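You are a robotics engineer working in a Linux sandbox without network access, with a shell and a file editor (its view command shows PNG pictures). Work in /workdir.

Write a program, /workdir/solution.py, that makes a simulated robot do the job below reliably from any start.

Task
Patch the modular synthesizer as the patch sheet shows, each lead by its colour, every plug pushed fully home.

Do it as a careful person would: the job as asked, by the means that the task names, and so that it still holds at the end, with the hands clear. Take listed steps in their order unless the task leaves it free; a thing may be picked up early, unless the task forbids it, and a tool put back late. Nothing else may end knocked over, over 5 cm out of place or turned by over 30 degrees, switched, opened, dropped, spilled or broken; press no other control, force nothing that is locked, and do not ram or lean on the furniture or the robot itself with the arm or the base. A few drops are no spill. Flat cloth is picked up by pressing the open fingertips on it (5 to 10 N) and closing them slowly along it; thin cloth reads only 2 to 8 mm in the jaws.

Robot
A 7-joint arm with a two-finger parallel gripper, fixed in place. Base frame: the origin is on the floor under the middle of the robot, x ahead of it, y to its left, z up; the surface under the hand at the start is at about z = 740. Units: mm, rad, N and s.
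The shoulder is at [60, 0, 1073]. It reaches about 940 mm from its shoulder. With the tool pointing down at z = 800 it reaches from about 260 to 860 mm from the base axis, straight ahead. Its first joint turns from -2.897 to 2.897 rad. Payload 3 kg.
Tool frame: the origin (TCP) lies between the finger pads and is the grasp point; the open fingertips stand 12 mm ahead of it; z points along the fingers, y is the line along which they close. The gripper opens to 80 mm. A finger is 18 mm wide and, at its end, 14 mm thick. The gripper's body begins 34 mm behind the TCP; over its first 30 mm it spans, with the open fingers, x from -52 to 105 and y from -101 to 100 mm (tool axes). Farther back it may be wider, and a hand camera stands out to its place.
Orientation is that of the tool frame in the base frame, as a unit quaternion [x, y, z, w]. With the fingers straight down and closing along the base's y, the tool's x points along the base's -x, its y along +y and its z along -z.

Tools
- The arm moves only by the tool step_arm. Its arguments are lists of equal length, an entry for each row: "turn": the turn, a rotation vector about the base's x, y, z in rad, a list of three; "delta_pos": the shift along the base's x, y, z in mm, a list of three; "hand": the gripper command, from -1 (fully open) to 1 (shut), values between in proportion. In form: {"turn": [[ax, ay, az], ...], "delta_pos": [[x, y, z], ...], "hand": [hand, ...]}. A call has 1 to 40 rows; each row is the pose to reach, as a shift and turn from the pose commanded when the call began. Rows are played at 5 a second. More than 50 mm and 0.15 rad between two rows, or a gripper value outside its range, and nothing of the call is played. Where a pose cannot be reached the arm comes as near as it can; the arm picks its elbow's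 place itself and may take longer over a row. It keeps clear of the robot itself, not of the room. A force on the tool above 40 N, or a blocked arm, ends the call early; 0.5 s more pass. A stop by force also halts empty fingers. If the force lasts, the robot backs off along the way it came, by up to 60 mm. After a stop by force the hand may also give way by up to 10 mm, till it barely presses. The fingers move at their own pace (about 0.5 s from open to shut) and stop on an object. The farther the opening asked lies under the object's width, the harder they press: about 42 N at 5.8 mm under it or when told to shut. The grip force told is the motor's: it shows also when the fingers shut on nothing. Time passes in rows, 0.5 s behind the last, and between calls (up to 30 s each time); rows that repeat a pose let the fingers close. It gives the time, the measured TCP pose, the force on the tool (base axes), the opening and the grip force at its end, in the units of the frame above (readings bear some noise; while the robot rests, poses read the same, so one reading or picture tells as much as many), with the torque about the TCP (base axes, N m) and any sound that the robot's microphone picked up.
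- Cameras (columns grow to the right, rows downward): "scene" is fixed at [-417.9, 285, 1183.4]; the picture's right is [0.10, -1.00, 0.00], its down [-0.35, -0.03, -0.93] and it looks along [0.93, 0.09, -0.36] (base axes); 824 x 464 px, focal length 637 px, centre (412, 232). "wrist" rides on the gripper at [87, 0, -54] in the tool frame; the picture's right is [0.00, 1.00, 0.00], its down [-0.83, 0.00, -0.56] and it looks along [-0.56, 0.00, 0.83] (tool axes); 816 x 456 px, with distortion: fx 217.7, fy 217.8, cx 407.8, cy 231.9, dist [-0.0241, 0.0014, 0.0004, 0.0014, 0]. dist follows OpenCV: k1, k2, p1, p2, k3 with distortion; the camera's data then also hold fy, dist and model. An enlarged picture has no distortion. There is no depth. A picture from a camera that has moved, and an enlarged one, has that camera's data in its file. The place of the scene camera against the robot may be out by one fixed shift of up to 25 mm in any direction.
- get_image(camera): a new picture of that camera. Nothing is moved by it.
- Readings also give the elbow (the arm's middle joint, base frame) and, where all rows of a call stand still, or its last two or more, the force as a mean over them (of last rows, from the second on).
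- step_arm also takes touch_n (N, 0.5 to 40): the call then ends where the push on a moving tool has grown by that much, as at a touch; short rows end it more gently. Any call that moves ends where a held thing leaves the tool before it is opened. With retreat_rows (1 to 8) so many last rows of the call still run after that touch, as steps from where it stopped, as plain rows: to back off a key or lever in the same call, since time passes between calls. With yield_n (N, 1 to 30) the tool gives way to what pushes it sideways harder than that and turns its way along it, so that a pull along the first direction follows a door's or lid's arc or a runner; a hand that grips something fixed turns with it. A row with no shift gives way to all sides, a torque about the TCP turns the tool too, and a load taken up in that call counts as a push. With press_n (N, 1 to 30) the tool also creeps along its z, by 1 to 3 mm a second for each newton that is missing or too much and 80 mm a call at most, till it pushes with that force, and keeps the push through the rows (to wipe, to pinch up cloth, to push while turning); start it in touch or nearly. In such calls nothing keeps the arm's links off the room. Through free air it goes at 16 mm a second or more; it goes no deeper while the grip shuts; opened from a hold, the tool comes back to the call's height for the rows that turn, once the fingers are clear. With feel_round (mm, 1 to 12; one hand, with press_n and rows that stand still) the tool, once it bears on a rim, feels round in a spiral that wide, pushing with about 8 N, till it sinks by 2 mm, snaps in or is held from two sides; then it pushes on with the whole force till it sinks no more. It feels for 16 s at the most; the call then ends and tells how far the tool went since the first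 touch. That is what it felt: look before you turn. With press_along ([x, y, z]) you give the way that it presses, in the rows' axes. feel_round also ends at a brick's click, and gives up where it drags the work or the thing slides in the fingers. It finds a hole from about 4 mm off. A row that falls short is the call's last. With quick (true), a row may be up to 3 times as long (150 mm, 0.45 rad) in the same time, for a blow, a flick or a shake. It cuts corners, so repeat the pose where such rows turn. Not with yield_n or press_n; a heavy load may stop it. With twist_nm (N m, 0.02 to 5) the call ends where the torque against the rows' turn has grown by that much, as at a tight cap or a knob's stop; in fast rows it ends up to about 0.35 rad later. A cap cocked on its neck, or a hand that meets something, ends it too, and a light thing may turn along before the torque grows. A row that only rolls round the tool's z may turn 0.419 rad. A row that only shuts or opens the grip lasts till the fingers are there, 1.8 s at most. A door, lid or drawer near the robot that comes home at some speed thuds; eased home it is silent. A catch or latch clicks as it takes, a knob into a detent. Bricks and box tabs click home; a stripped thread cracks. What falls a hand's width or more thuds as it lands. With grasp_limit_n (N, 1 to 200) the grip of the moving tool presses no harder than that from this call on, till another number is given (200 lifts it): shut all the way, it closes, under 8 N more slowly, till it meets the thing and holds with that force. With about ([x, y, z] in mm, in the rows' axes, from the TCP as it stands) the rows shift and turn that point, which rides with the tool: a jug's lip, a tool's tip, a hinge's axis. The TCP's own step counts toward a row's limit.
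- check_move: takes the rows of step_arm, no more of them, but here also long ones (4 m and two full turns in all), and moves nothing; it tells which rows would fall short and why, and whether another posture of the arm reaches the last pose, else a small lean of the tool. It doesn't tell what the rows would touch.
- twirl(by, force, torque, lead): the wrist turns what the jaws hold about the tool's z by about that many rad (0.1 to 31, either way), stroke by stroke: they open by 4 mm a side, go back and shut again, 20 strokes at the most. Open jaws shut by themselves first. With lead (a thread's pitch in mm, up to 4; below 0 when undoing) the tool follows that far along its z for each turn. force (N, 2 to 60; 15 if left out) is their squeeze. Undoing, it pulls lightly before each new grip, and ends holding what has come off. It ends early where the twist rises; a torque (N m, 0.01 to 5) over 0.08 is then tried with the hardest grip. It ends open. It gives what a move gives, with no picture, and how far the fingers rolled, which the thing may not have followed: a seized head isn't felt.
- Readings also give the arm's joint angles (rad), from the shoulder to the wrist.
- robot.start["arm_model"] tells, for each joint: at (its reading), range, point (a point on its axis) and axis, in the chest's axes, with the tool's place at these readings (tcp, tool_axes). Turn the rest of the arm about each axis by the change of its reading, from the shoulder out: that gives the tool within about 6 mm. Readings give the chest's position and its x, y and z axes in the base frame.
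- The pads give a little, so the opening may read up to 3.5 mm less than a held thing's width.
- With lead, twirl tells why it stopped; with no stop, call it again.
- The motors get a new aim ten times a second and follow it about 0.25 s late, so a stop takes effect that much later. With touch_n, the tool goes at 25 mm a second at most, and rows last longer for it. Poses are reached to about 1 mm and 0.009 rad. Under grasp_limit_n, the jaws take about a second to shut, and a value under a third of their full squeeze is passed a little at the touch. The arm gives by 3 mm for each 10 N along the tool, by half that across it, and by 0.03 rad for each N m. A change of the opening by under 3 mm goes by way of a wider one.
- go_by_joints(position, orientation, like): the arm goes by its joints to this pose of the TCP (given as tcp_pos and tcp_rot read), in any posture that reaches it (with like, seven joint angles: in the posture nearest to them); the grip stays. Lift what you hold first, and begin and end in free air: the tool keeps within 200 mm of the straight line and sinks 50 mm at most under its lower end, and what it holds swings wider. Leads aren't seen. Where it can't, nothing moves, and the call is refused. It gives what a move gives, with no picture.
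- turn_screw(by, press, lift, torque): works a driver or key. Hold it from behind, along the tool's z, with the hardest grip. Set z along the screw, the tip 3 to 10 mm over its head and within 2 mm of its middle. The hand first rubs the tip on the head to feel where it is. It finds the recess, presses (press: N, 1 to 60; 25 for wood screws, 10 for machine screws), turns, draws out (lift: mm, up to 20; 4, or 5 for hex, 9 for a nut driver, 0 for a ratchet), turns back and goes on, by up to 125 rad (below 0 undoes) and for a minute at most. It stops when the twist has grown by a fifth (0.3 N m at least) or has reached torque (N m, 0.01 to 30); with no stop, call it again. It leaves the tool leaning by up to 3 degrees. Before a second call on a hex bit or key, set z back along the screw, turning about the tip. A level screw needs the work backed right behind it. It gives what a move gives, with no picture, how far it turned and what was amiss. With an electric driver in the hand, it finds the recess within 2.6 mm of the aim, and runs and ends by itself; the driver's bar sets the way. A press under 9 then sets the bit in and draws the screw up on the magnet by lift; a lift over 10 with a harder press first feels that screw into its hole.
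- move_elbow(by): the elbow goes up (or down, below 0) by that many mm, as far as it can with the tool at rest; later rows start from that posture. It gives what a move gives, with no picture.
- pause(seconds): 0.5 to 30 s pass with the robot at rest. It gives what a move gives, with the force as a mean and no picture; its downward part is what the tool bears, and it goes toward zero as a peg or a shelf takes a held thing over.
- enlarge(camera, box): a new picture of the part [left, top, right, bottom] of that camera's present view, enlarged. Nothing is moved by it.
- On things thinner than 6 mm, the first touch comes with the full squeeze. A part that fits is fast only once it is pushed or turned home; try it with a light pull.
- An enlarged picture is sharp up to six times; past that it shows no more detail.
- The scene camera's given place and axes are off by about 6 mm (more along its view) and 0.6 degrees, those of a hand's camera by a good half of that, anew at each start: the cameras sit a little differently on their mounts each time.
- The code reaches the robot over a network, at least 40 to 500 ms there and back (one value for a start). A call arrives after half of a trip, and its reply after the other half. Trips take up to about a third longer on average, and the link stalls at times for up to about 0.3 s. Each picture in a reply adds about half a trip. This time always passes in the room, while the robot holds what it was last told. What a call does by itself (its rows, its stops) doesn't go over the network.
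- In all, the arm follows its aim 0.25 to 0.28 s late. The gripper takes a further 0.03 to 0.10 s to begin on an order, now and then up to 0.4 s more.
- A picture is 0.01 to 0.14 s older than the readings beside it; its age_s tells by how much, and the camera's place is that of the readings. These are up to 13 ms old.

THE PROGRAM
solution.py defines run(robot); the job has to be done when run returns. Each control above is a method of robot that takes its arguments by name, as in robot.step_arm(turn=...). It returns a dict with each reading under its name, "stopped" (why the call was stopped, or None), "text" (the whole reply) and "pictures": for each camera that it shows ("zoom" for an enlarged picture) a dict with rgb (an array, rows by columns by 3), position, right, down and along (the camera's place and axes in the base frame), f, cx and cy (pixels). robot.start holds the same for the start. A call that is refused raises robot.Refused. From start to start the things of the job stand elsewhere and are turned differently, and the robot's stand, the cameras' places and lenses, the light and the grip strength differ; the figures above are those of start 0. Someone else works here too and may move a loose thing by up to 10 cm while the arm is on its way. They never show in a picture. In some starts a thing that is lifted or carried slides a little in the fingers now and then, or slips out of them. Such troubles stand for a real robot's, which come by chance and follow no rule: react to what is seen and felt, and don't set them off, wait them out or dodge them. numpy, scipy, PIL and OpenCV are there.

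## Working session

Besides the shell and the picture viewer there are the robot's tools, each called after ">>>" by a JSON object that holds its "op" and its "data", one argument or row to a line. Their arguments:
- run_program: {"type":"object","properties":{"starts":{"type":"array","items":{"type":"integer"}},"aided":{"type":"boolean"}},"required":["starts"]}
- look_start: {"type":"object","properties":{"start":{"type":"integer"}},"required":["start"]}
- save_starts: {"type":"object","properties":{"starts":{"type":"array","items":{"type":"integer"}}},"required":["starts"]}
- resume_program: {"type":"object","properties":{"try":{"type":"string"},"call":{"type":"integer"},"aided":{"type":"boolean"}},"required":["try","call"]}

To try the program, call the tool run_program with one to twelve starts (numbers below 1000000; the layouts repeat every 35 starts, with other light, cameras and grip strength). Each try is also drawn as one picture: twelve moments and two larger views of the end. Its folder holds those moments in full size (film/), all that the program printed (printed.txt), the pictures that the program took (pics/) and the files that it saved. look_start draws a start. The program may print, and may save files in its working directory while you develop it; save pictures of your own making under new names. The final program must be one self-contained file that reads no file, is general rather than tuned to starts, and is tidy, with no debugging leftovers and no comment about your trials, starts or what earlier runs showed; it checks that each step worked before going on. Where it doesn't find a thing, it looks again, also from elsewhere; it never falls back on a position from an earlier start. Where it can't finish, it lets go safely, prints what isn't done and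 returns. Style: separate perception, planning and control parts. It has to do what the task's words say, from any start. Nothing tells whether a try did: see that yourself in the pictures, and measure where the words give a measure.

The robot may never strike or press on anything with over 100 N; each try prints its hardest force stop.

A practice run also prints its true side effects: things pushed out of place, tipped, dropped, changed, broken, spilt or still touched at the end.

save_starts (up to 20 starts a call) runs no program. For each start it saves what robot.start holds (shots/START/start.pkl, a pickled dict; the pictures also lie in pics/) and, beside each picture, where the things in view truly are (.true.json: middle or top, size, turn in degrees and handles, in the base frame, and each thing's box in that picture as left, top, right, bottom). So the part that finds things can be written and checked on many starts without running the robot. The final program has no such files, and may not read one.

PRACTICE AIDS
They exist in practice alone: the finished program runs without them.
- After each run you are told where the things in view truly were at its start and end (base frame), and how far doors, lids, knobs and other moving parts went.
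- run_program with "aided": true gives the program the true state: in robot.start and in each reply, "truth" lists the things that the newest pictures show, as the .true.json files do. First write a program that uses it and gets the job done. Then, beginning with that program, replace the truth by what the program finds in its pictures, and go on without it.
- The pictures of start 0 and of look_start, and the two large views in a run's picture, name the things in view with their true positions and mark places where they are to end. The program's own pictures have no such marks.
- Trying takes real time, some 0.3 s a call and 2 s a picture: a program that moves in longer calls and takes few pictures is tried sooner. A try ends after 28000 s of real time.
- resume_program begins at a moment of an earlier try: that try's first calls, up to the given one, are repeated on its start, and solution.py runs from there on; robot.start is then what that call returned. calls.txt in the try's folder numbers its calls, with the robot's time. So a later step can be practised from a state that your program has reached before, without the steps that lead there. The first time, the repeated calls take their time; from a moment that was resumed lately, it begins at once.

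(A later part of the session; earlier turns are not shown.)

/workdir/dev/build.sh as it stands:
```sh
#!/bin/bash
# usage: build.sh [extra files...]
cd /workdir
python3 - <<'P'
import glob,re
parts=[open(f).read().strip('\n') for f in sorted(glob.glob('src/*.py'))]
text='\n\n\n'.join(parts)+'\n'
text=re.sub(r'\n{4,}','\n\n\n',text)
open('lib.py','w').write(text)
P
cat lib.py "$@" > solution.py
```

>>> {"op": "resume_program", "data": {
  "try": "045_start306",
  "call": 462,
  "aided": true
}}

```text
start 306: the program ran to its end; ended at 1162 s after 2 calls; force stops 0; side effects: none; picture: runs/051_start306/film.png
truly, at the start (base frame, mm): blue patch lead middle [345.0, 527.0, 742.0]; blue patch plug middle [246.0, 472.0, 745.0], turned -49.0 degrees; blue patch plug middle [276.0, 437.0, 745.0], turned -50.0 degrees; red patch lead middle [393.0, 482.0, 742.0]; red patch plug middle [305.0, 412.0, 745.0], turned -41.0 degrees; red patch plug middle [339.0, 381.0, 745.0], turned -41.0 degrees; green patch lead middle [370.0, 176.0, 742.0]; green patch plug middle [246.0, 326.0, 745.0], turned -144.0 degrees; green patch plug middle [493.0, 26.0, 745.0], turned -144.0 degrees; orange patch lead middle [636.0, 72.0, 742.0]; orange patch plug middle [565.0, -16.0, 745.0], turned -27.0 degrees; orange patch plug middle [605.0, -37.0, 745.0], turned -28.0 degrees; purple patch lead middle [862.0, 127.0, 742.0]; purple patch plug middle [791.0, 39.0, 745.0], turned -27.0 degrees; purple patch plug middle [831.0, 18.0, 745.0], turned -27.0 degrees; modular synthesizer middle [532.0, 265.0, 768.0], turned -42.0 degrees
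truly, at the end (base frame, mm): blue patch lead middle [502.0, 397.0, 828.0]; blue patch plug middle [479.0, 330.0, 803.0], turned -132.0 degrees; blue patch plug middle [430.0, 374.0, 804.0], turned -11.0 degrees; red patch lead middle [483.0, 327.0, 827.0]; red patch plug middle [441.0, 288.0, 803.0], turned -63.0 degrees; red patch plug middle [528.0, 285.0, 803.0], turned 163.0 degrees; green patch lead middle [466.0, 285.0, 850.0]; green patch plug middle [437.0, 330.0, 803.0], turned -10.0 degrees; green patch plug middle [577.0, 241.0, 803.0], turned 113.0 degrees; orange patch lead middle [538.0, 191.0, 823.0]; orange patch plug middle [490.0, 244.0, 803.0], turned -180.0 degrees; orange patch plug middle [626.0, 197.0, 803.0], turned -125.0 degrees; purple patch lead middle [615.0, 226.0, 837.0]; purple patch plug middle [632.0, 153.0, 803.0], turned -34.0 degrees; purple patch plug middle [539.0, 200.0, 803.0], turned -92.0 degrees; modular synthesizer middle [532.0, 265.0, 768.0], turned -42.0 degrees
patch lead', 'centre': [502.0, 397.0, 828.0], 'corners': [[534.0, 450.0, 808.0], [430.0, 374.0, 827.0], [481.0, 329.0, 835.0], [555.0, 434.0, 808.0]], 'top_z': 846.0}
{'name': 'blue patch plug', 'centre': [479.0, 330.0, 803.0], 'size': [11.0, 11.0, 50.0], 'yaw': -132.0, 'tilt': 0, 'foot_top_z': [778.0, 828.0]}
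{'name': 'blue patch plug', 'centre': [430.0, 374.0, 804.0], 'size': [11.0, 11.0, 50.0], 'yaw': -11.0, 'tilt': 0, 'foot_top_z': [778.0, 829.0]}
{'name': 'red patch lead', 'centre': [483.0, 327.0, 827.0], 'corners': [[462.0, 389.0, 825.0], [441.0, 288.0, 826.0], [528.0, 282.0, 845.0], [524.0, 317.0, 848.0]], 'top_z': 850.0}
{'name': 'red patch plug', 'centre': [441.0, 288.0, 803.0], 'size': [11.0, 11.0, 50.0], 'yaw': -63.0, 'tilt': 0, 'foot_top_z': [778.0, 828.0]}
{'name': 'red patch plug', 'centre': [528.0, 285.0, 803.0], 'size': [11.0, 11.0, 50.0], 'yaw': 163.0, 'tilt': 0, 'foot_top_z': [778.0, 828.0]}
{'name': 'green patch lead', 'centre': [466.0, 285.0, 850.0], 'corners': [[400.0, 322.0, 818.0], [398.0, 310.0, 843.0], [577.0, 238.0, 840.0], [577.0, 239.0, 835.0]], 'top_z': 879.0}
{'name': 'green patch plug', 'centre': [437.0, 330.0, 803.0], 'size': [11.0, 11.0, 50.0], 'yaw': -10.0, 'tilt': 0, 'foot_top_z': [778.0, 828.0]}
{'name': 'green patch plug', 'centre': [577.0, 241.0, 803.0], 'size': [11.0, 11.0, 50.0], 'yaw': 113.0, 'tilt': 0, 'foot_top_z': [778.0, 828.0]}
{'name': 'orange patch lead', 'centre': [538.0, 191.0, 823.0], 'corners': [[490.0, 243.0, 826.0], [485.0, 166.0, 803.0], [625.0, 175.0, 830.0], [627.0, 195.0, 835.0]], 'top_z': 845.0}
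{'name': 'orange patch plug', 'centre': [490.0, 244.0, 803.0], 'size': [11.0, 11.0, 50.0], 'yaw': -180.0, 'tilt': 0, 'foot_top_z': [778.0, 828.0]}
{'name': 'orange patch plug', 'centre': [626.0, 197.0, 803.0], 'size': [11.0, 11.0, 50.0], 'yaw': -125.0, 'tilt': 0, 'foot_top_z': [778.0, 828.0]}
{'name': 'purple patch lead', 'centre': [615.0, 226.0, 837.0], 'corners': [[631.0, 285.0, 815.0], [539.0, 200.0, 826.0], [632.0, 153.0, 826.0], [654.0, 278.0, 825.0]], 'top_z': 850.0}
{'name': 'purple patch plug', 'centre': [632.0, 153.0, 803.0], 'size': [11.0, 11.0, 50.0], 'yaw': -34.0, 'tilt': 0, 'foot_top_z': [778.0, 828.0]}
{'name': 'purple patch plug', 'centre': [539.0, 200.0, 803.0], 'size': [11.0, 11.0, 50.0], 'yaw': -92.0, 'tilt': 1, 'foot_top_z': [778.0, 828.0]}
{'name': 'modular synthesizer', 'centre': [532.0, 265.0, 768.0], 'size': [358.0, 146.0, 56.0], 'yaw': -42.0, 'tilt': 0, 'foot_top_z': [740.0, 796.0]}
```

```bash
cd /workdir && sed -n 1,130p runs/045_start306/calls.txt | awk '{printf "%s:%s:%s  ", $1,$2,substr($4,1,4)} END{print ""}'; ls runs/045_start306/pics | grep png | head -40 | tr '\n' ' '
```

```text
1:2.5:step  2:2.8:get_  3:4.2:step  4:4.5:get_  5:4.8:enla  6:8.3:step  7:8.6:enla  8:8.9:get_  9:10.4:step  10:10.6:get_  11:12.1:step  12:12.3:get_  13:18.0:step  14:18.2:enla  15:18.6:get_  16:19.9:step  17:20.2:get_  18:21.7:step  19:21.9:get_  20:26.0:step  21:26.2:enla  22:35.4:step  23:35.7:enla  24:37.7:step  25:38.0:enla  26:45.4:step  27:45.6:enla  28:49.8:step  29:50.0:enla  30:51.7:step  31:55.4:step  32:58.0:step  33:59.4:step  34:61.0:move  35:74.5:step  36:74.8:enla  37:75.1:enla  38:77.1:step  39:78.6:step  40:84.5:step  41:85.7:step  42:93.6:step  43:93.8:enla  44:96.3:step  45:96.6:enla  46:97.0:enla  47:99.1:step  48:101.1:step  49:103.1:step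  50:104.9:step  51:105.8:step  52:107.2:step  53:112.5:step  54:115.3:step  55:115.5:get_  56:118.0:step  57:118.2:get_  58:120.7:step  59:121.0:get_  60:125.3:step  61:125.6:enla  62:127.7:step  63:127.9:enla  64:134.0:step  65:134.2:enla  66:135.7:step  67:139.2:step  68:142.0:step  69:143.6:step  70:157.1:step  71:157.4:enla  72:157.8:enla  73:159.5:step  74:161.0:step  75:166.9:step  76:168.1:step  77:178.8:step  78:179.0:enla  79:181.3:step  80:181.5:enla  81:181.9:enla  82:184.0:step  83:186.0:step  84:188.0:step  85:189.8:step  86:190.8:step  87:192.4:step  88:197.7:step  89:199.9:step  90:200.2:enla  91:202.2:step  92:202.5:enla  93:207.5:step  94:207.7:enla  95:209.2:step  96:212.8:step  97:214.6:step  98:216.0:step  99:227.7:step  100:228.0:enla  101:228.4:enla  102:230.2:step  103:231.2:step  104:237.2:step  105:238.3:step  106:248.5:step  107:248.7:enla  108:250.9:step  109:251.1:enla  110:251.5:enla  111:253.4:step  112:255.4:step  113:257.1:step  114:258.9:step  115:259.9:step  116:261.5:step  117:266.9:step  118:270.6:step  119:270.9:get_  120:273.4:step  121:273.6:get_  122:276.1:step  123:276.4:get_  124:280.7:step  125:280.9:enla  126:283.0:step  127:283.3:enla  128:289.7:step  129:289.9:get_  130:292.4:step  
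000_scene.png 000_wrist.png 002_wrist.png 004_wrist.png 005_zoom.png 008_zoom.png 009_wrist.png 011_wrist.png 013_wrist.png 016_zoom.png 017_wrist.png 019_wrist.png 021_wrist.png 024_zoom.png 027_zoom.png 029_zoom.png 032_zoom.png 034_zoom.png 044_zoom.png 045_zoom.png 053_zoom.png 055_zoom.png 056_zoom.png 068_wrist.png 070_wrist.png 073_wrist.png 075_zoom.png 078_zoom.png 080_zoom.png 089_zoom.png 090_zoom.png 098_zoom.png 100_zoom.png 101_zoom.png 112_zoom.png 114_zoom.png 116_zoom.png 124_zoom.png 125_zoom.png 132_zoom.png 
```

```bash
cd /workdir && cat > dev/x_truth.py <<'E'


def run(robot):
    print(robot.start["text"][:600])
    r = robot.get_image(camera="scene")
    for t in r.get("truth", []):
        if "plug" in t["name"] and t["centre"][2] > 790:
            print(t)
E
dev/build.sh dev/x_truth.py
```

```text
(no output)
```

>>> {"op": "resume_program", "data": {
  "try": "045_start306",
  "call": 53,
  "aided": true
}}

```text
start 306: the program ran to its end; ended at 113 s after 1 calls; force stops 0; side effects: none; picture: runs/052_start306/film.png
truly, at the start (base frame, mm): blue patch lead middle [345.0, 527.0, 742.0]; blue patch plug middle [246.0, 472.0, 745.0], turned -49.0 degrees; blue patch plug middle [276.0, 437.0, 745.0], turned -50.0 degrees; red patch lead middle [393.0, 482.0, 742.0]; red patch plug middle [305.0, 412.0, 745.0], turned -41.0 degrees; red patch plug middle [339.0, 381.0, 745.0], turned -41.0 degrees; green patch lead middle [370.0, 176.0, 742.0]; green patch plug middle [246.0, 326.0, 745.0], turned -144.0 degrees; green patch plug middle [493.0, 26.0, 745.0], turned -144.0 degrees; orange patch lead middle [636.0, 72.0, 742.0]; orange patch plug middle [565.0, -16.0, 745.0], turned -27.0 degrees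; orange patch plug middle [605.0, -37.0, 745.0], turned -28.0 degrees; purple patch lead middle [862.0, 127.0, 742.0]; purple patch plug middle [791.0, 39.0, 745.0], turned -27.0 degrees; purple patch plug middle [831.0, 18.0, 745.0], turned -27.0 degrees; modular synthesizer middle [532.0, 265.0, 768.0], turned -42.0 degrees
truly, at the end (base frame, mm): blue patch lead middle [425.0, 446.0, 783.0]; blue patch plug middle [288.0, 433.0, 746.0], turned 129.0 degrees; blue patch plug middle [430.0, 374.0, 804.0], turned -6.0 degrees; red patch lead middle [393.0, 482.0, 742.0]; red patch plug middle [305.0, 412.0, 746.0], turned -41.0 degrees; red patch plug middle [339.0, 381.0, 746.0], turned -40.0 degrees; green patch lead middle [370.0, 176.0, 742.0]; green patch plug middle [246.0, 326.0, 745.0], turned -144.0 degrees; green patch plug middle [493.0, 26.0, 745.0], turned -144.0 degrees; orange patch lead middle [636.0, 72.0, 742.0]; orange patch plug middle [565.0, -16.0, 745.0], turned -27.0 degrees; orange patch plug middle [605.0, -37.0, 745.0], turned -28.0 degrees; purple patch lead middle [862.0, 127.0, 742.0]; purple patch plug middle [791.0, 39.0, 745.0], turned -27.0 degrees; purple patch plug middle [831.0, 18.0, 745.0], turned -27.0 degrees; modular synthesizer middle [532.0, 265.0, 768.0], turned -42.0 degrees
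time: 112.5
tcp_pos: [432.1, 342.9, 908.1]
tcp_rot: [0.724, -0.69, 0.01, 0.01]
contact_force: [0.2, 0.2, 0.4]
moment: [0.02, 0.02, 0.02]
finger_gap: 20.2
finger_force: 0.1
joint angles: [0.707, 0.14, 0.042, 2.36, -0.044, 0.661, -0.836]
elbow: [153.6, 83.5, 1378.9]
joints allow a turn about the tool's z of: [2.967, -2.793]
chest position: [-0.0, -0.1, 1072.9]
chest axes: [[1.0, 0.0, 0.0], [0.0, 1.0, 0.0], [0.0, 0.0, 1.0]]
{'name': 'blue patch plug', 'centre': [430.0, 374.0, 804.0], 'size': [11.0, 11.0, 50.0], 'yaw': -6.0, 'tilt': 1, 'foot_top_z': [778.0, 829.0]}
```

>>> {"op": "resume_program", "data": {
  "try": "045_start306",
  "call": 88,
  "aided": true
}}

```text
start 306: the program ran to its end; ended at 198 s after 1 calls; force stops 0; side effects: none; picture: runs/053_start306/film.png
truly, at the start (base frame, mm): blue patch lead middle [345.0, 527.0, 742.0]; blue patch plug middle [246.0, 472.0, 745.0], turned -49.0 degrees; blue patch plug middle [276.0, 437.0, 745.0], turned -50.0 degrees; red patch lead middle [393.0, 482.0, 742.0]; red patch plug middle [305.0, 412.0, 745.0], turned -41.0 degrees; red patch plug middle [339.0, 381.0, 745.0], turned -41.0 degrees; green patch lead middle [370.0, 176.0, 742.0]; green patch plug middle [246.0, 326.0, 745.0], turned -144.0 degrees; green patch plug middle [493.0, 26.0, 745.0], turned -144.0 degrees; orange patch lead middle [636.0, 72.0, 742.0]; orange patch plug middle [565.0, -16.0, 745.0], turned -27.0 degrees; orange patch plug middle [605.0, -37.0, 745.0], turned -28.0 degrees; purple patch lead middle [862.0, 127.0, 742.0]; purple patch plug middle [791.0, 39.0, 745.0], turned -27.0 degrees; purple patch plug middle [831.0, 18.0, 745.0], turned -27.0 degrees; modular synthesizer middle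 [532.0, 265.0, 768.0], turned -42.0 degrees
truly, at the end (base frame, mm): blue patch lead middle [503.0, 397.0, 835.0]; blue patch plug middle [479.0, 330.0, 809.0], turned -134.0 degrees; blue patch plug middle [430.0, 374.0, 804.0], turned -6.0 degrees; red patch lead middle [390.0, 477.0, 742.0]; red patch plug middle [303.0, 399.0, 746.0], turned -40.0 degrees; red patch plug middle [339.0, 381.0, 746.0], turned -40.0 degrees; green patch lead middle [370.0, 176.0, 742.0]; green patch plug middle [246.0, 326.0, 745.0], turned -144.0 degrees; green patch plug middle [493.0, 26.0, 745.0], turned -144.0 degrees; orange patch lead middle [636.0, 72.0, 742.0]; orange patch plug middle [565.0, -16.0, 745.0], turned -27.0 degrees; orange patch plug middle [605.0, -37.0, 745.0], turned -28.0 degrees; purple patch lead middle [862.0, 127.0, 742.0]; purple patch plug middle [791.0, 39.0, 745.0], turned -27.0 degrees; purple patch plug middle [831.0, 18.0, 745.0], turned -27.0 degrees; modular synthesizer middle [532.0, 265.0, 768.0], turned -42.0 degrees
time: 197.6
tcp_pos: [455.4, 304.9, 917.5]
tcp_rot: [-0.404, 0.915, -0.007, -0.015]
contact_force: [0.1, 0.1, 0.8]
moment: [0.03, 0.01, 0.02]
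finger_gap: 20.0
finger_force: 0.1
joint angles: [0.675, 0.108, -0.017, 2.368, -0.009, 0.698, -0.168]
elbow: [151.6, 70.5, 1381.9]
joints allow a turn about the tool's z of: [2.269, -3.491]
chest position: [-0.1, -0.2, 1072.9]
chest axes: [[1.0, 0.0, 0.0001], [0.0, 1.0, 0.0001], [-0.0001, -0.0001, 1.0]]
{'name': 'blue patch plug', 'centre': [479.0, 330.0, 809.0], 'size': [11.0, 11.0, 50.0], 'yaw': -134.0, 'tilt': 0, 'foot_top_z': [784.0, 834.0]}
{'name': 'blue patch plug', 'centre': [430.0, 374.0, 804.0], 'size': [11.0, 11.0, 50.0], 'yaw': -6.0, 'tilt': 0, 'foot_top_z': [778.0, 829.0]}
```

>>> {"op": "resume_program", "data": {
  "try": "045_start306",
  "call": 84,
  "aided": true
}}

```text
start 306: the program ran to its end; ended at 189 s after 1 calls; force stops 0; side effects: blue patch a is still touched; blue patch lead is still touched; picture: runs/054_start306/film.png
truly, at the start (base frame, mm): blue patch lead middle [345.0, 527.0, 742.0]; blue patch plug middle [246.0, 472.0, 745.0], turned -49.0 degrees; blue patch plug middle [276.0, 437.0, 745.0], turned -50.0 degrees; red patch lead middle [393.0, 482.0, 742.0]; red patch plug middle [305.0, 412.0, 745.0], turned -41.0 degrees; red patch plug middle [339.0, 381.0, 745.0], turned -41.0 degrees; green patch lead middle [370.0, 176.0, 742.0]; green patch plug middle [246.0, 326.0, 745.0], turned -144.0 degrees; green patch plug middle [493.0, 26.0, 745.0], turned -144.0 degrees; orange patch lead middle [636.0, 72.0, 742.0]; orange patch plug middle [565.0, -16.0, 745.0], turned -27.0 degrees; orange patch plug middle [605.0, -37.0, 745.0], turned -28.0 degrees; purple patch lead middle [862.0, 127.0, 742.0]; purple patch plug middle [791.0, 39.0, 745.0], turned -27.0 degrees; purple patch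 plug middle [831.0, 18.0, 745.0], turned -27.0 degrees; modular synthesizer middle [532.0, 265.0, 768.0], turned -42.0 degrees
truly, at the end (base frame, mm): blue patch lead middle [502.0, 395.0, 821.0]; blue patch plug middle [479.0, 330.0, 803.0], turned -141.0 degrees; blue patch plug middle [430.0, 374.0, 804.0], turned -6.0 degrees; red patch lead middle [390.0, 477.0, 742.0]; red patch plug middle [303.0, 399.0, 746.0], turned -40.0 degrees; red patch plug middle [339.0, 381.0, 746.0], turned -40.0 degrees; green patch lead middle [370.0, 176.0, 742.0]; green patch plug middle [246.0, 326.0, 745.0], turned -144.0 degrees; green patch plug middle [493.0, 26.0, 745.0], turned -144.0 degrees; orange patch lead middle [636.0, 72.0, 742.0]; orange patch plug middle [565.0, -16.0, 745.0], turned -27.0 degrees; orange patch plug middle [605.0, -37.0, 745.0], turned -28.0 degrees; purple patch lead middle [862.0, 127.0, 742.0]; purple patch plug middle [791.0, 39.0, 745.0], turned -27.0 degrees; purple patch plug middle [831.0, 18.0, 745.0], turned -27.0 degrees; modular synthesizer middle [532.0, 265.0, 768.0], turned -42.0 degrees
time: 188.1
tcp_pos: [479.5, 330.4, 810.0]
tcp_rot: [-0.405, 0.914, -0.008, -0.014]
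contact_force: [0.4, 0.7, 2.1]
moment: [0.06, 0.04, 0.01]
finger_gap: 10.2
finger_force: 24.7
joint angles: [0.693, 0.429, -0.023, 2.248, 0.0, 0.494, -0.162]
elbow: [220.6, 129.5, 1329.9]
joints allow a turn about the tool's z of: [2.967, -4.189]
chest position: [-0.0, -0.1, 1072.9]
chest axes: [[1.0, 0.0, 0.0], [0.0, 1.0, 0.0], [0.0, 0.0, 1.0]]
heard: snap
stopped in row 7: the force on the tool changed by as much as was asked; the commanded pose now lies on the row's line, as far along as the tool got
{'name': 'blue patch plug', 'centre': [479.0, 330.0, 803.0], 'size': [11.0, 11.0, 50.0], 'yaw': -141.0, 'tilt': 1, 'foot_top_z': [778.0, 828.0]}
{'name': 'blue patch plug', 'centre': [430.0, 374.0, 804.0], 'size': [11.0, 11.0, 50.0], 'yaw': -6.0, 'tilt': 1, 'foot_top_z': [778.0, 829.0]}
```

>>> {"op": "resume_program", "data": {
  "try": "045_start306",
  "call": 87,
  "aided": true
}}

```text
start 306: the program ran to its end; ended at 193 s after 1 calls; force stops 0; side effects: blue patch lead is still touched; picture: runs/055_start306/film.png
truly, at the start (base frame, mm): blue patch lead middle [345.0, 527.0, 742.0]; blue patch plug middle [246.0, 472.0, 745.0], turned -49.0 degrees; blue patch plug middle [276.0, 437.0, 745.0], turned -50.0 degrees; red patch lead middle [393.0, 482.0, 742.0]; red patch plug middle [305.0, 412.0, 745.0], turned -41.0 degrees; red patch plug middle [339.0, 381.0, 745.0], turned -41.0 degrees; green patch lead middle [370.0, 176.0, 742.0]; green patch plug middle [246.0, 326.0, 745.0], turned -144.0 degrees; green patch plug middle [493.0, 26.0, 745.0], turned -144.0 degrees; orange patch lead middle [636.0, 72.0, 742.0]; orange patch plug middle [565.0, -16.0, 745.0], turned -27.0 degrees; orange patch plug middle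 [605.0, -37.0, 745.0], turned -28.0 degrees; purple patch lead middle [862.0, 127.0, 742.0]; purple patch plug middle [791.0, 39.0, 745.0], turned -27.0 degrees; purple patch plug middle [831.0, 18.0, 745.0], turned -27.0 degrees; modular synthesizer middle [532.0, 265.0, 768.0], turned -42.0 degrees
truly, at the end (base frame, mm): blue patch lead middle [502.0, 394.0, 821.0]; blue patch plug middle [479.0, 330.0, 803.0], turned -141.0 degrees; blue patch plug middle [430.0, 374.0, 804.0], turned -6.0 degrees; red patch lead middle [390.0, 477.0, 742.0]; red patch plug middle [303.0, 399.0, 746.0], turned -40.0 degrees; red patch plug middle [339.0, 381.0, 746.0], turned -40.0 degrees; green patch lead middle [370.0, 176.0, 742.0]; green patch plug middle [246.0, 326.0, 745.0], turned -144.0 degrees; green patch plug middle [493.0, 26.0, 745.0], turned -144.0 degrees; orange patch lead middle [636.0, 72.0, 742.0]; orange patch plug middle [565.0, -16.0, 745.0], turned -27.0 degrees; orange patch plug middle [605.0, -37.0, 745.0], turned -28.0 degrees; purple patch lead middle [862.0, 127.0, 742.0]; purple patch plug middle [791.0, 39.0, 745.0], turned -27.0 degrees; purple patch plug middle [831.0, 18.0, 745.0], turned -27.0 degrees; modular synthesizer middle [532.0, 265.0, 768.0], turned -42.0 degrees
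time: 192.9
tcp_pos: [479.6, 330.5, 810.3]
tcp_rot: [-0.405, 0.914, -0.008, -0.014]
contact_force: [0.2, 0.3, 1.6]
mean force: [0.17, 0.24, 0.97]
moment: [0.0, -0.01, 0.01]
finger_gap: 20.4
finger_force: 0.2
joint angles: [0.691, 0.429, -0.021, 2.246, 0.0, 0.496, -0.162]
elbow: [219.4, 130.6, 1325.7]
joints allow a turn about the tool's z of: [2.967, -4.189]
chest position: [-0.0, -0.1, 1072.9]
chest axes: [[1.0, 0.0, 0.0], [0.0, 1.0, 0.0], [0.0, 0.0, 1.0]]
{'name': 'blue patch plug', 'centre': [479.0, 330.0, 803.0], 'size': [11.0, 11.0, 50.0], 'yaw': -141.0, 'tilt': 0, 'foot_top_z': [778.0, 828.0]}
{'name': 'blue patch plug', 'centre': [430.0, 374.0, 804.0], 'size': [11.0, 11.0, 50.0], 'yaw': -6.0, 'tilt': 0, 'foot_top_z': [778.0, 829.0]}
```

```bash
cd /workdir && sed -n 330,463p runs/045_start306/calls.txt | awk '{printf "%s:%s:%s  ", $1,$2,substr($4,1,4)} END{print ""}'
```

```text
330:824.4:step  331:828.2:step  332:830.0:step  333:831.2:step  334:842.1:step  335:861.9:step  336:862.1:enla  337:862.5:enla  338:864.2:step  339:865.2:step  340:871.2:step  341:872.4:step  342:882.1:step  343:882.4:enla  344:884.5:step  345:884.8:enla  346:885.2:enla  347:887.3:step  348:889.3:step  349:891.3:step  350:893.1:step  351:894.0:step  352:895.2:step  353:900.6:step  354:904.4:step  355:904.6:get_  356:907.1:step  357:907.4:get_  358:909.9:step  359:910.1:get_  360:914.3:step  361:914.5:enla  362:916.6:step  363:916.9:enla  364:921.4:step  365:921.6:enla  366:923.2:step  367:927.1:step  368:929.9:step  369:931.2:step  370:944.1:step  371:944.4:enla  372:944.8:enla  373:946.5:step  374:947.4:step  375:953.4:step  376:954.6:step  377:968.9:step  378:969.2:enla  379:971.3:step  380:971.5:enla  381:971.9:enla  382:974.3:step  383:976.6:step  384:979.0:step  385:980.8:step  386:981.7:step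  387:982.9:step  388:988.3:step  389:992.7:step  390:992.9:enla  391:995.2:step  392:995.5:enla  393:1000.2:step  394:1000.5:enla  395:1001.9:step  396:1005.8:step  397:1007.6:step  398:1008.9:step  399:1024.0:step  400:1024.2:enla  401:1024.6:enla  402:1026.3:step  403:1027.3:step  404:1033.3:step  405:1034.4:step  406:1042.8:step  407:1043.1:enla  408:1045.2:step  409:1045.5:enla  410:1045.9:enla  411:1047.8:step  412:1049.7:step  413:1052.0:step  414:1053.8:step  415:1054.8:step  416:1056.3:step  417:1061.7:step  418:1063.4:step  419:1063.7:get_  420:1066.2:step  421:1066.5:get_  422:1068.9:step  423:1069.2:get_  424:1073.9:step  425:1074.1:enla  426:1076.2:step  427:1076.4:enla  428:1081.5:step  429:1081.7:enla  430:1083.1:step  431:1086.9:step  432:1088.8:step  433:1090.2:step  434:1103.7:step  435:1104.0:enla  436:1104.3:enla  437:1106.2:step  438:1107.1:step  439:1113.1:step  440:1114.2:step  441:1125.9:step  442:1126.1:enla  443:1128.2:step  444:1128.4:enla  445:1128.8:enla  446:1130.8:step  447:1132.8:step  448:1134.4:step  449:1136.3:step  450:1138.8:step  451:1140.5:step  452:1141.5:step  453:1142.7:step  454:1148.0:step  455:1151.8:step  456:1152.0:enla  457:1154.8:step  458:1155.1:enla  459:1157.3:step  460:1157.5:enla  461:1160.3:step  462:1160.6:enla  463:1163.6:step  
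```

>>> {"op": "resume_program", "data": {
  "try": "045_start306",
  "call": 50,
  "aided": true
}}

```text
start 306: the program ran to its end; ended at 105 s after 1 calls; force stops 0; side effects: synth is still touched; blue patch b is still touched; blue patch lead is still touched; picture: runs/056_start306/film.png
truly, at the start (base frame, mm): blue patch lead middle [345.0, 527.0, 742.0]; blue patch plug middle [246.0, 472.0, 745.0], turned -49.0 degrees; blue patch plug middle [276.0, 437.0, 745.0], turned -50.0 degrees; red patch lead middle [393.0, 482.0, 742.0]; red patch plug middle [305.0, 412.0, 745.0], turned -41.0 degrees; red patch plug middle [339.0, 381.0, 745.0], turned -41.0 degrees; green patch lead middle [370.0, 176.0, 742.0]; green patch plug middle [246.0, 326.0, 745.0], turned -144.0 degrees; green patch plug middle [493.0, 26.0, 745.0], turned -144.0 degrees; orange patch lead middle [636.0, 72.0, 742.0]; orange patch plug middle [565.0, -16.0, 745.0], turned -27.0 degrees; orange patch plug middle [605.0, -37.0, 745.0], turned -28.0 degrees; purple patch lead middle [862.0, 127.0, 742.0]; purple patch plug middle [791.0, 39.0, 745.0], turned -27.0 degrees; purple patch plug middle [831.0, 18.0, 745.0], turned -27.0 degrees; modular synthesizer middle [532.0, 265.0, 768.0], turned -42.0 degrees
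truly, at the end (base frame, mm): blue patch lead middle [424.0, 449.0, 782.0]; blue patch plug middle [288.0, 434.0, 746.0], turned 104.0 degrees; blue patch plug middle [430.0, 375.0, 804.0], turned -6.0 degrees; red patch lead middle [393.0, 482.0, 742.0]; red patch plug middle [305.0, 412.0, 746.0], turned -41.0 degrees; red patch plug middle [339.0, 381.0, 745.0], turned -41.0 degrees; green patch lead middle [370.0, 176.0, 742.0]; green patch plug middle [246.0, 326.0, 745.0], turned -144.0 degrees; green patch plug middle [493.0, 26.0, 745.0], turned -144.0 degrees; orange patch lead middle [636.0, 72.0, 742.0]; orange patch plug middle [565.0, -16.0, 745.0], turned -27.0 degrees; orange patch plug middle [605.0, -37.0, 745.0], turned -28.0 degrees; purple patch lead middle [862.0, 127.0, 742.0]; purple patch plug middle [791.0, 39.0, 745.0], turned -27.0 degrees; purple patch plug middle [831.0, 18.0, 745.0], turned -27.0 degrees; modular synthesizer middle [532.0, 265.0, 768.0], turned -42.0 degrees
time: 104.9
tcp_pos: [430.2, 377.9, 808.3]
tcp_rot: [0.725, -0.689, 0.007, 0.009]
contact_force: [-4.0, -5.0, 16.9]
moment: [-0.02, 0.21, 0.06]
finger_gap: 10.2
finger_force: 24.7
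joint angles: [0.763, 0.422, 0.031, 2.272, -0.059, 0.466, -0.777]
elbow: [206.6, 142.5, 1330.9]
joints allow a turn about the tool's z of: [3.665, -3.491]
chest position: [-0.3, -0.4, 1072.9]
chest axes: [[1.0, 0.0, 0.0003], [0.0, 1.0, 0.0003], [-0.0003, -0.0003, 1.0]]
{'name': 'blue patch plug', 'centre': [430.0, 375.0, 804.0], 'size': [11.0, 11.0, 50.0], 'yaw': -6.0, 'tilt': 2, 'foot_top_z': [778.0, 829.0]}
```

>>> {"op": "resume_program", "data": {
  "try": "045_start306",
  "call": 52,
  "aided": true
}}

```text
start 306: the program ran to its end; ended at 108 s after 1 calls; force stops 0; side effects: synth is still touched; blue patch lead is still touched; picture: runs/057_start306/film.png
truly, at the start (base frame, mm): blue patch lead middle [345.0, 527.0, 742.0]; blue patch plug middle [246.0, 472.0, 745.0], turned -49.0 degrees; blue patch plug middle [276.0, 437.0, 745.0], turned -50.0 degrees; red patch lead middle [393.0, 482.0, 742.0]; red patch plug middle [305.0, 412.0, 745.0], turned -41.0 degrees; red patch plug middle [339.0, 381.0, 745.0], turned -41.0 degrees; green patch lead middle [370.0, 176.0, 742.0]; green patch plug middle [246.0, 326.0, 745.0], turned -144.0 degrees; green patch plug middle [493.0, 26.0, 745.0], turned -144.0 degrees; orange patch lead middle [636.0, 72.0, 742.0]; orange patch plug middle [565.0, -16.0, 745.0], turned -27.0 degrees; orange patch plug middle [605.0, -37.0, 745.0], turned -28.0 degrees; purple patch lead middle [862.0, 127.0, 742.0]; purple patch plug middle [791.0, 39.0, 745.0], turned -27.0 degrees; purple patch plug middle [831.0, 18.0, 745.0], turned -27.0 degrees; modular synthesizer middle [532.0, 265.0, 768.0], turned -42.0 degrees
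truly, at the end (base frame, mm): blue patch lead middle [424.0, 449.0, 782.0]; blue patch plug middle [288.0, 434.0, 746.0], turned 104.0 degrees; blue patch plug middle [430.0, 375.0, 804.0], turned -6.0 degrees; red patch lead middle [393.0, 482.0, 742.0]; red patch plug middle [305.0, 412.0, 746.0], turned -41.0 degrees; red patch plug middle [339.0, 381.0, 745.0], turned -41.0 degrees; green patch lead middle [370.0, 176.0, 742.0]; green patch plug middle [246.0, 326.0, 745.0], turned -144.0 degrees; green patch plug middle [493.0, 26.0, 745.0], turned -144.0 degrees; orange patch lead middle [636.0, 72.0, 742.0]; orange patch plug middle [565.0, -16.0, 745.0], turned -27.0 degrees; orange patch plug middle [605.0, -37.0, 745.0], turned -28.0 degrees; purple patch lead middle [862.0, 127.0, 742.0]; purple patch plug middle [791.0, 39.0, 745.0], turned -27.0 degrees; purple patch plug middle [831.0, 18.0, 745.0], turned -27.0 degrees; modular synthesizer middle [532.0, 265.0, 768.0], turned -42.0 degrees
time: 107.2
tcp_pos: [429.3, 377.9, 808.5]
tcp_rot: [0.724, -0.69, 0.009, 0.01]
contact_force: [0.4, -1.0, 3.9]
mean force: [1.08, -0.94, 3.16]
moment: [0.02, 0.01, 0.01]
finger_gap: 20.3
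finger_force: 0.2
joint angles: [0.768, 0.421, 0.026, 2.274, -0.066, 0.466, -0.766]
elbow: [204.4, 144.6, 1327.7]
joints allow a turn about the tool's z of: [3.665, -3.491]
chest position: [-0.0, -0.2, 1072.9]
chest axes: [[1.0, 0.0, 0.0], [0.0, 1.0, 0.0001], [0.0, -0.0001, 1.0]]
{'name': 'blue patch plug', 'centre': [430.0, 375.0, 804.0], 'size': [11.0, 11.0, 50.0], 'yaw': -6.0, 'tilt': 2, 'foot_top_z': [778.0, 829.0]}
```

```bash
cd /workdir && sed -n 130,330p runs/045_start306/calls.txt | awk '{printf "%s:%s ", $1,substr($4,1,1)} END{print ""}'; cat src/d_plug.py | sed -n '/def seated_gap/,$p'
```

```text
130:s 131:g 132:s 133:g 134:s 135:e 136:s 137:s 138:s 139:s 140:s 141:s 142:s 143:e 144:s 145:e 146:e 147:s 148:s 149:s 150:s 151:s 152:s 153:s 154:s 155:s 156:s 157:e 158:s 159:e 160:s 161:g 162:s 163:g 164:s 165:g 166:s 167:e 168:s 169:s 170:s 171:s 172:s 173:s 174:s 175:e 176:s 177:e 178:e 179:s 180:s 181:s 182:s 183:s 184:s 185:s 186:s 187:s 188:s 189:e 190:s 191:e 192:s 193:e 194:s 195:s 196:s 197:s 198:s 199:e 200:e 201:s 202:s 203:s 204:s 205:s 206:e 207:s 208:e 209:e 210:s 211:s 212:s 213:s 214:s 215:s 216:s 217:s 218:s 219:e 220:s 221:e 222:s 223:e 224:s 225:s 226:s 227:s 228:s 229:e 230:e 231:s 232:s 233:s 234:s 235:s 236:e 237:s 238:e 239:e 240:s 241:s 242:s 243:s 244:s 245:s 246:s 247:s 248:s 249:s 250:g 251:s 252:g 253:s 254:g 255:s 256:e 257:s 258:e 259:s 260:g 261:s 262:g 263:s 264:g 265:s 266:e 267:s 268:s 269:s 270:s 271:s 272:s 273:s 274:e 275:s 276:e 277:e 278:s 279:s 280:s 281:s 282:s 283:s 284:s 285:s 286:s 287:s 288:e 289:s 290:e 291:s 292:e 293:s 294:s 295:s 296:s 297:s 298:e 299:e 300:s 301:s 302:s 303:s 304:s 305:e 306:s 307:e 308:e 309:s 310:s 311:s 312:s 313:s 314:s 315:s 316:s 317:s 318:e 319:s 320:e 321:s 322:e 323:s 324:s 325:s 326:s 327:m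 328:s 329:s 330:s 
def seated_gap(view, shade, mouth):
    """How far the barrel of a plug in the jack at `mouth` stands off the panel; None if no such plug shows."""
    facing, gaps, steps = axes(UP, level(view.pose.p - mouth)), np.arange(-3.0, PIN_LENGTH, 0.25), np.arange(0.0, 4.0, 0.25)

    def coloured(ahead, asides, heights):
        return view.sample(shade, mouth + lattice((ahead,), asides, heights) @ facing.T + gaps[:, None, None] * UP).mean(1)

    face, flanks = (BARREL_RADIUS - 0.7, (-2.0, 0.0, 2.0)), (-3.4, (-4.3, 4.3))
    foot = coloured(*face, SEEN_FOOT + steps) - coloured(*face, SEEN_FOOT - steps)
    shoulder = coloured(*flanks, SEEN_SHOULDER - steps) - coloured(*flanks, SEEN_SHOULDER + steps)
    body = coloured(*face, 2 + 5 * steps) - np.minimum(*(coloured(0.0, (aside,), 2 + 5 * steps) for aside in (-8.5, 8.5)))
    best = int(np.argmax(foot + 1.5 * shoulder + body))
    return float(gaps[best]) if max(foot[best], shoulder[best]) > 0.55 and body[best] > 0.6 else None


def spot_held(view, shade, tool, guess):
    """The rough pose of the plug between the jaws, in the tool frame, from where its colour ends and from its creases."""
    eye, aside = tool.into(view.pose.p) * [1, 0, 1], np.arange(-10.0, 10.1, 0.25)
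    sights = np.arange(-30.0, 42.0, 0.1) / 110 + np.radians(45)

    def rays(angles):
        return np.stack([-np.sin(angles), 0 * angles, np.cos(angles)], -1)

    def sight_of(points):
        return np.arctan2(eye[0] - points[:, 0], points[:, 2] - eye[2])

    strip = tool.out(eye + 110 * rays(sights)[:, None] + np.outer(aside, [0, 1, 0]))
    colour = view.sample(shade, strip)
    middle = max(aside[np.abs(aside) < 3], key=lambda y: colour.sum(0) @ np.interp(np.abs(aside - y), (4, 7, 9), (1, -1, 0)))
    core, wide = (np.abs(aside - middle) < half for half in (0.9, 4.0))
    line, full = colour[:, core].mean(1), ndimage.uniform_filter1d(colour[:, wide].mean(1), 81, origin=-40)
    starts = (np.roll(line, -8) - np.roll(line, 8)) * full
    front = 8 + np.argmax(ndimage.uniform_filter1d(starts, 17)[8:-8])
    if starts[front] < 0.4:
        return None
    light = ndimage.gaussian_filter1d(np.log(view.sample(view.rgb, strip[:, core]).max(-1) + 8.0).mean(1), 1.0)

    dips, ranges = (grid.ravel() for grid in np.meshgrid(np.radians(np.arange(-40, 125, 0.5)), np.arange(75.0, 140.0, 1.5)))
    ways, near = rays(dips - np.pi / 2), rays(dips - np.pi)
    from_behind = ways @ rays(sights[front]) > 0
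    edge = eye + ranges[:, None] * rays(sights[front]) + [0, middle, 0]
    tips = edge + PIN_LENGTH * ways - np.where(from_behind, BARREL_RADIUS - 0.5, PIN_RADIUS)[:, None] * near
    middles = tips - PLUG_MIDDLE * ways
    scores = plug_likeness(view, shade, tool.out(middles), ways @ tool.R.T)
    for behind, radius, width in CREASES:
        span = round(width / 0.1)
        valley = (np.roll(light, span) + np.roll(light, -span)) / 2 - light
        points = tips - behind * ways + radius * near
        visible = np.sum((points - eye) * ways, axis=1) > -5
        scores += visible * 0.35 * (np.tanh(np.interp(sight_of(points), sights, valley) / 0.1) - 0.3)
    off_pads = [box_distance(tips - behind * ways, [-9, -9, -10], [9, 9, FINGER_END]) for behind in (15, 27, 39)]
    scores -= 0.1 * np.min(off_pads, axis=0).clip(0)
    surprise = 0.03 * np.linalg.norm(middles - guess.middle, axis=1) + 0.8 * np.linalg.norm(ways - guess.axis, axis=1)
    best = np.argmax(scores - np.where(from_behind, 0.4, 1.0) * surprise)
    return Plug(tips[best], ways[best])


def fit_held(view, shade, tool, rough):
    """Refines the pose of the plug between the jaws. One that lies across the fingers shows too little to be moved far."""
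    shifting, tilting = (0.4, 4.0) if rough.axis[2] < 0.7 else (0.02, 0.6)

    def between_jaws(trial):
        held = trial.within(tool)
        return np.r_[30 * held.axis[1], shifting * (held.middle - rough.middle), tilting * (held.axis - rough.axis)]

    return fit_plug([view], [shade], rough.out_of(tool), between_jaws, (1.2, 0.9, 0.7, 0.5, 0.4)).within(tool)


def measure_held(view, shade, tool, guesses):
    """The plug between the jaws, in the tool frame, or None if the picture shows none there.

    The guesses are tried in their order till one leads to a clear fit.
    """
    options = []
    for rank, guess in enumerate(guesses):
        spotted = spot_held(view, shade, tool, guess)
        options += [(fit_held(view, shade, tool, rough), rank) for rough in (spotted, guess) if rough]
        if spotted and spotted.axis[2] < 0.7 and not rank:
            options.append((Plug(spotted.tip, spotted.axis, 0.47), rank))
        best, _ = max(options, key=lambda option: option[0].support - 0.05 * option[1])
        if best.support > 0.7:
            break
    return best if best.support > 0.4 else None
```

```bash
cd /workdir && cat src/l_grasp.py
```

```text
# ======================================================================================
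# Planning: grasps, the roll against the case, and laying a lead out
# ======================================================================================


@dataclass
class Grasp:
    pose: Pose
    opening: float
    held: Plug                  # the plug in the tool frame, once the jaws are shut
    grounded: bool              # whether the fingertips go down to what the plug lies on
    cost: float


def grasp_shape(plug, floor, place, width, twist, roll, pitch):
    """The grasp of a lying plug at `place`, tip towards the camera, with the hand so turned from plumb and square."""
    R = axes(-UP, turn(UP * twist) @ level(plug.axis)) @ turn([roll, 0, 0]) @ turn([0, pitch, 0])
    opening = width + 26 * abs(np.tan(twist))
    axis = unit((plug.axis @ R) * [1, 0, 1])
    ahead = 3.0 - 12 * np.clip(axis[2], 0, 0.3)
    lowest = -(fingertips(opening) @ R[2]).min()
    deepest = (floor + lowest - plug.at(place)[2] + ahead * R[2, 0]) / -R[2, 2]
    depth = max(deepest, 6.5)
    behind = place - max(0.0, depth - 7.5) - 4 * abs(np.sin(twist))
    pinch = np.array([ahead, 0.0, depth])
    cost = (0.4 * max(0.0, depth - 8)) ** 2 + (twist / 0.6) ** 2 + (roll / 0.3) ** 2 + (pitch / 0.5) ** 2
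    cost += ((GRIP_PLACES[0] - place) / 7) ** 2 + (GRIP_WIDTHS[0] - width) / 12
    return Grasp(Pose.placing(pinch, plug.at(behind), R), opening, Plug(pinch + behind * axis, axis), deepest > 4.5,
                 cost + 10 * max(0.0, -axis[2] - 0.1) + (np.inf if depth > DEEPEST_PINCH else 0.0))


def depth_of(held):
    """Where the pads pinch a held plug, as the tool's z."""
    return held.at(pinch_of(held))[2]


def clutter_cost(grasp, clutter, floor):
    """What it costs that other leads lie under the open fingers, hold them up, or lie between them and the plug."""
    inner = grasp.opening / 2
    local = grasp.pose.into(clutter.points)
    across = np.where(np.abs(local[:, 0]) < 10.5, np.abs(local[:, 1]), 0.0)
    under = (across > inner - 1) & (across < inner + 15.5)
    swept = (across > BARREL_RADIUS + 1) & (across <= inner - 1)
    lift = floor + 2 * CABLE_RADIUS - grasp.pose.out(local * [1, 1, 0] + UP * FINGER_END)[:, 2]
    propping = under & (clutter.points[:, 2] < floor + 2 * CABLE_RADIUS) & (depth_of(grasp.held) + lift > DEEPEST_PINCH)
    behind = np.linspace(0.0, PLUG_LENGTH, 26)
    radii = np.select([behind < PIN_LENGTH, behind <= BARREL_END], [PIN_RADIUS, BARREL_RADIUS], TAIL_RADII[0])
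    fingers = [-9, -inner - 14, -99], [9, inner + 14, FINGER_END]
    free = min((np.min(box_distance(grasp.pose.into(plug.at(behind)), *fingers) - radii) for plug in clutter.plugs),
               default=np.inf)
    return (2 * np.tanh(under.sum() / 40) + 5 * np.tanh(propping.sum() / 12) + 3 * np.tanh(swept.sum() / 40)
            + np.interp(free, (-4.5, -1.5, 2.0), (5.0, 0.8, 0.0)))


def end_cost(room, plug):
    """What speaks against a plug near an end of the case: a lead that is caught there comes free best by its outer plug."""
    return float(np.interp(abs(room.panel.into(plug.middle)[0]), (190.0, 300.0), (3.0, 0.0)))


def plan_grasp(room, plug, clutter, failed):
    """The best grasp of a loose plug that leaves the hand room, or None. `failed` holds poses that did not work."""
    floor, best = room.floor(plug.middle), None
    twists, pitches = np.radians([-45, -30, -15, 0, 15, 30, 45]), np.radians([-10, 0, 12, 22])
    rolls = np.radians([-11, -9, -7, -5, -3, 0, 3, 5, 7, 9, 11])
    shapes = [grasp_shape(plug, floor, *shape) for shape in itertools.product(GRIP_PLACES, GRIP_WIDTHS, twists, rolls, pitches)]
    for grasp in sorted(shapes, key=lambda shape: shape.cost):
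        limit = best.cost if best else np.inf
        if grasp.cost >= limit:
            break
        effort = strain(grasp.pose)
        grasp.cost += effort + clutter_cost(grasp, clutter, floor)
        for pose in failed:
            away = np.linalg.norm(pose.p - grasp.pose.p)
            grasp.cost += (away < 20) * (1 + 2 * (away + 25 * turning(pose, grasp.pose) < 6))
        if effort > 1 or grasp.cost >= limit:
            continue
        points = grasp.pose.out(hand_points(grasp.opening))
        points[:, 2] = np.maximum(points[:, 2], floor + 5)
        kept = room.distance(points).min()
        grasp.cost += 0.25 * max(0.0, 6 - kept)
        if kept >= 1.0 and grasp.cost < limit:
            best = grasp
    return best


def plan_laying(room, jack, clutter, failed):
    """Where to lay a plug down for an easy grasp, pointing away from the case and within its lead's reach of a jack."""
    places = [([side * x, y], [side, -0.8 * (y < -80)]) for side in (-1, 1) for x in (250, 275, 300) for y in (-90, -60, -30, 0)]
    places += [([x, y], [0, -1]) for x in range(-160, 161, 40) for y in (-115, -135)]
    points, mouth, options = hand_points(LOOKING_OPENING), room.panel.out(JACKS[jack]), []
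    for place, way in places:
        middle, axis = room.panel.out([*place, BARREL_RADIUS - PANEL_HEIGHT]), room.panel.R @ unit([*way, 0])
        plug = Plug(middle + PLUG_MIDDLE * axis, axis)
        grasps = [Pose(middle + UP * 7, axes(-UP, turn(UP * twist) @ axis)) for twist in (-0.35, 0.0, 0.35)]
        away = np.linalg.norm(place - JACKS[jack, :2])
        cost = np.mean(40 - room.clearance(grasps, points)) / 10 + 3 * strain(grasps[1]) + abs(away - 180) / 80 + 5 * (away > 250)
        cost += 3 * np.tanh(np.exp(-np.sum((clutter - middle) ** 2, axis=1) / 35 ** 2).sum() / 15)
        cost += sum(np.linalg.norm(pose.p - middle) < 50 for pose in failed)
        cost += max(0.0, 85 - room.brink.into(plug.tip)[1]) / 10 + 5 * (max(map(strain, laying_path(mouth, plug)[0])) > 1)
        options.append((cost, plug))
    return min(options, key=lambda option: option[0])[1]


def laying_path(mouth, place):
    """The poses that lift a lead by the plug from the jack at `mouth`, and those that then lay its other plug at `place`."""
    over = Pose(mouth + UP * CRUISE, axes(-UP, -place.axis))
    hanging = Pose(place.tip + UP * HANGING_LENGTH, over.R)
    rising = [over, over.at_height(hanging.p[2] + 90), hanging.shifted(UP * 60)]
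    sinking = [hanging, hanging.shifted(-50 * place.axis - UP * 50), over]
    return [[within_reach(pose) for pose in poses] for poses in (rising, sinking)]


def dip_of(held):
    """How far a held plug points from the tool's x towards its z."""
    return float(np.arctan2(held.axis[2], held.axis[0]))


def pinch_of(held):
    """The middle of the part of a held plug's barrel that lies between the pads, as a distance from its tip."""
    behind = np.linspace(PIN_LENGTH, BARREL_END, 53)
    gaps = box_distance(held.at(behind) * [1, 0, 1], [-9, -1, -10], [9, 1, FINGER_END + 4 * abs(held.axis[0])])
    return float(behind[gaps <= max(gaps.min(), 0.0)].mean())


def facing_of(held):
    """1 if a held plug leans towards the camera, -1 if away from it."""
    return 1.0 if held.axis[0] > 0 else -1.0


def roll_path(held, contact, inward):
    """Poses that stand a held plug upright about its tip, which rests at `contact` on a wall that it leans towards."""
    facing, reach = facing_of(held), pinch_of(held) + 1.0
    dip = np.arctan2(held.axis[2], facing * held.axis[0])
    pinch, tilt = held.at(reach), np.clip(ROLL_START - dip, 0.0, 0.55)
    square = axes(-UP, facing * inward)
    poses = []
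    for share in np.linspace(0, 1, 16):
        angle = dip + tilt + share * (ROLL_END - dip - tilt)
        radius = reach - np.interp(share, (0.0, 0.2, 0.6), (0.0, 3.2, 2.5))
        place = contact + radius * (UP * np.sin(angle) - inward * np.cos(angle))
        poses.append(Pose.placing(pinch, place, square @ turn([0, -facing * tilt * (1 - share), 0])))
    return poses


def plan_roll(room, held, start, jack, anchor, tried):
    """The best place on the case to stand a held plug upright, with the lead's other end at `anchor`.

    Gives the contact and the way into the wall, both in the panel's frame.
    """
    walls = [([side * CASE_HALF[0], y, -7.0], [-side, 0.0, 0.0]) for side in (-1, 1) for y in (-45, -58, -30, -15, 0, 20)]
    walls += [([x, -CASE_FRONT, -7.0], [0.0, 1.0, 0.0]) for x in range(-140, 141, 35)]
    points, options = hand_points(12.0), []
    for index, (contact, inward) in enumerate(walls):
        way = room.panel.R @ inward
        path = roll_path(held, room.panel.out(contact), way)
        poses = [path[0].shifted(-12 * way), *path[::3]]
        cost = 0.5 * max(0.0, 8 - room.clearance(poses, points).min()) + 10 * (strain(path[0]) > 1) + strain(path[0])
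        distance = np.linalg.norm(path[0].p - start.p) + 2 * np.linalg.norm(contact - JACKS[jack])
        cost += distance / 500 + 0.15 * turning(start, path[0])
        cost += 0.02 * (index % 6) + 1.5 * (inward[1] > 0) + sum(np.linalg.norm(contact - other) < 25 for other in tried)
        if anchor is not None:
            cost += max(0.0, np.linalg.norm(path[0].p - anchor) - SLACK_REACH) / 15
        options.append((cost, np.array(contact, float), np.array(inward)))
    return min(options, key=lambda option: option[0])[1:]


def plan_pull(room, start, taut, tug, swing, anchor):
    """Poses that draw a lead out from under an end of the case; at the place `taut` it has held the hand back by the force `tug`.

    The pull is as flat as there is room for, and leads away from the case's middle so as not to turn the case.
    It is swung from there by `swing` round the nearer corner.
    """
    points, options = hand_points(12.0), []
    x, y, _ = room.panel.into(taut + unit(tug) * (taut[2] - room.table) / max(-unit(tug)[2], 0.3))
    side, y = np.sign(x), np.clip(y, -CASE_HALF[1], CASE_HALF[1])
    caught = room.panel.out([side * CASE_HALF[0], y, -PANEL_HEIGHT])
    lengths = max(100.0, np.linalg.norm(taut - caught)) + np.arange(-30, 111, 20)
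    for off, slope in itertools.product(np.radians((0, -7, 7, -15, 15, -30, 30, -45, 45)), np.radians((12, 22, 35))):
        way = room.panel.R @ (heading(np.arctan2(y, CASE_HALF[0]) + np.sign(y) * swing + off) * [side, 1, 1])
        places = caught + np.outer(lengths, way * np.cos(slope) + UP * np.sin(slope))
        places[:, 2] = np.maximum(places[:, 2], room.panel.p[2])
        for_lead = room.distance(places * [1, 1, 0] + UP * room.panel.p[2]) > 6
        if anchor is not None:
            for_lead &= np.linalg.norm(places - anchor, axis=1) < SLACK_REACH + 50
        for yaw in np.radians(np.arange(-90, 91, 30)):
            poses = [Pose(place, axes(-UP, turn(UP * yaw) @ way)) for place in places]
            free = for_lead & (room.clearance(poses, points) > 15) & [strain(pose) < 1 for pose in poses]
            reach = [*free, False].index(False)
            cost = 0.3 * turning(start, poses[0]) + 0.6 * abs(yaw) + 4 * slope + (6 - 1.5 * np.sign(off * y)) * abs(off)
            options.append((cost - 3 * np.sqrt(reach), poses[:reach]))
    need = min(10.0, room.clearance([start], points)[0] - 3)
    for _, poses in sorted(options, key=lambda option: option[0]):
        for way in ([poses[0]], [Pose(poses[0].p, start.R), poses[0]]) if len(poses) > 3 else ():
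            if room.clearance(interpolate([start, *way], 15.0, 0.15), points).min() > need:
                return way + poses[-1:]
    return []


def plan_insertion(room, held, jack, start, tried):
    """The tool's pose that has a held plug home in a jack, with room for the open fingers to come and go ahead."""
    points, options = hand_points(RELEASE_OPENING), []
    home = room.panel.out(JACKS[jack] - UP * PIN_LENGTH)
    for yaw in yaw_of(room.panel) + np.radians(np.arange(0, 360, 15)):
        pose = Pose.placing(held.tip, home, plumb(held, heading(yaw)))
        run_up = [pose.shifted(share * (heading(yaw) * RUN_UP + UP * 6)) for share in (0.0, 0.5, 1.0)]
        kept = room.clearance(run_up, points, jack).min()
        cost = max(0.0, 10 - kept) + 10 * (strain(pose) > 1) + 2.5 * strain(pose) + turning(start, pose)
        cost += 2 * sum(turning(other, pose) < 0.6 and np.linalg.norm(other.p - pose.p) < 25 for other in tried)
        options.append((cost, pose))
    return min(options, key=lambda option: option[0])[1]


def plan_peck(misses):
    """Where a hole most likely is, given where the tip met the panel instead.

    All are offsets from its supposed mouth, with x towards the camera and z up. A tip that meets
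    the panel late is nearer to the camera than it seemed, by about as much.
    """
    spots = lattice(np.arange(-5.0, 5.1, 0.25), np.arange(-3.0, 3.1, 0.25), (0.0,))
    late = np.clip(-max(miss[2] for miss in misses) - 0.3, -2.0, 3.0) if misses else 0.0
    odds = (1 + ((spots[:, 0] + late) / 2.0) ** 2 + (spots[:, 1] / 1.3) ** 2) ** -2
    for miss in misses:
        odds *= 1 - 0.9 * np.exp(-(np.linalg.norm((spots - miss)[:, :2], axis=1) / 1.3) ** 3)
    nearness = np.exp(-np.sum((spots[:, None] - spots) ** 2, axis=-1) / 1.2 ** 2)
    return spots[np.argmax(nearness @ odds)]


def plumb(held, facing):
    """The tool's axes, with its x towards `facing`, that point a held plug straight down."""
    return axes(-UP, facing) @ axes(held.axis, np.array([1.0, 0.0, 0.0])).T
```

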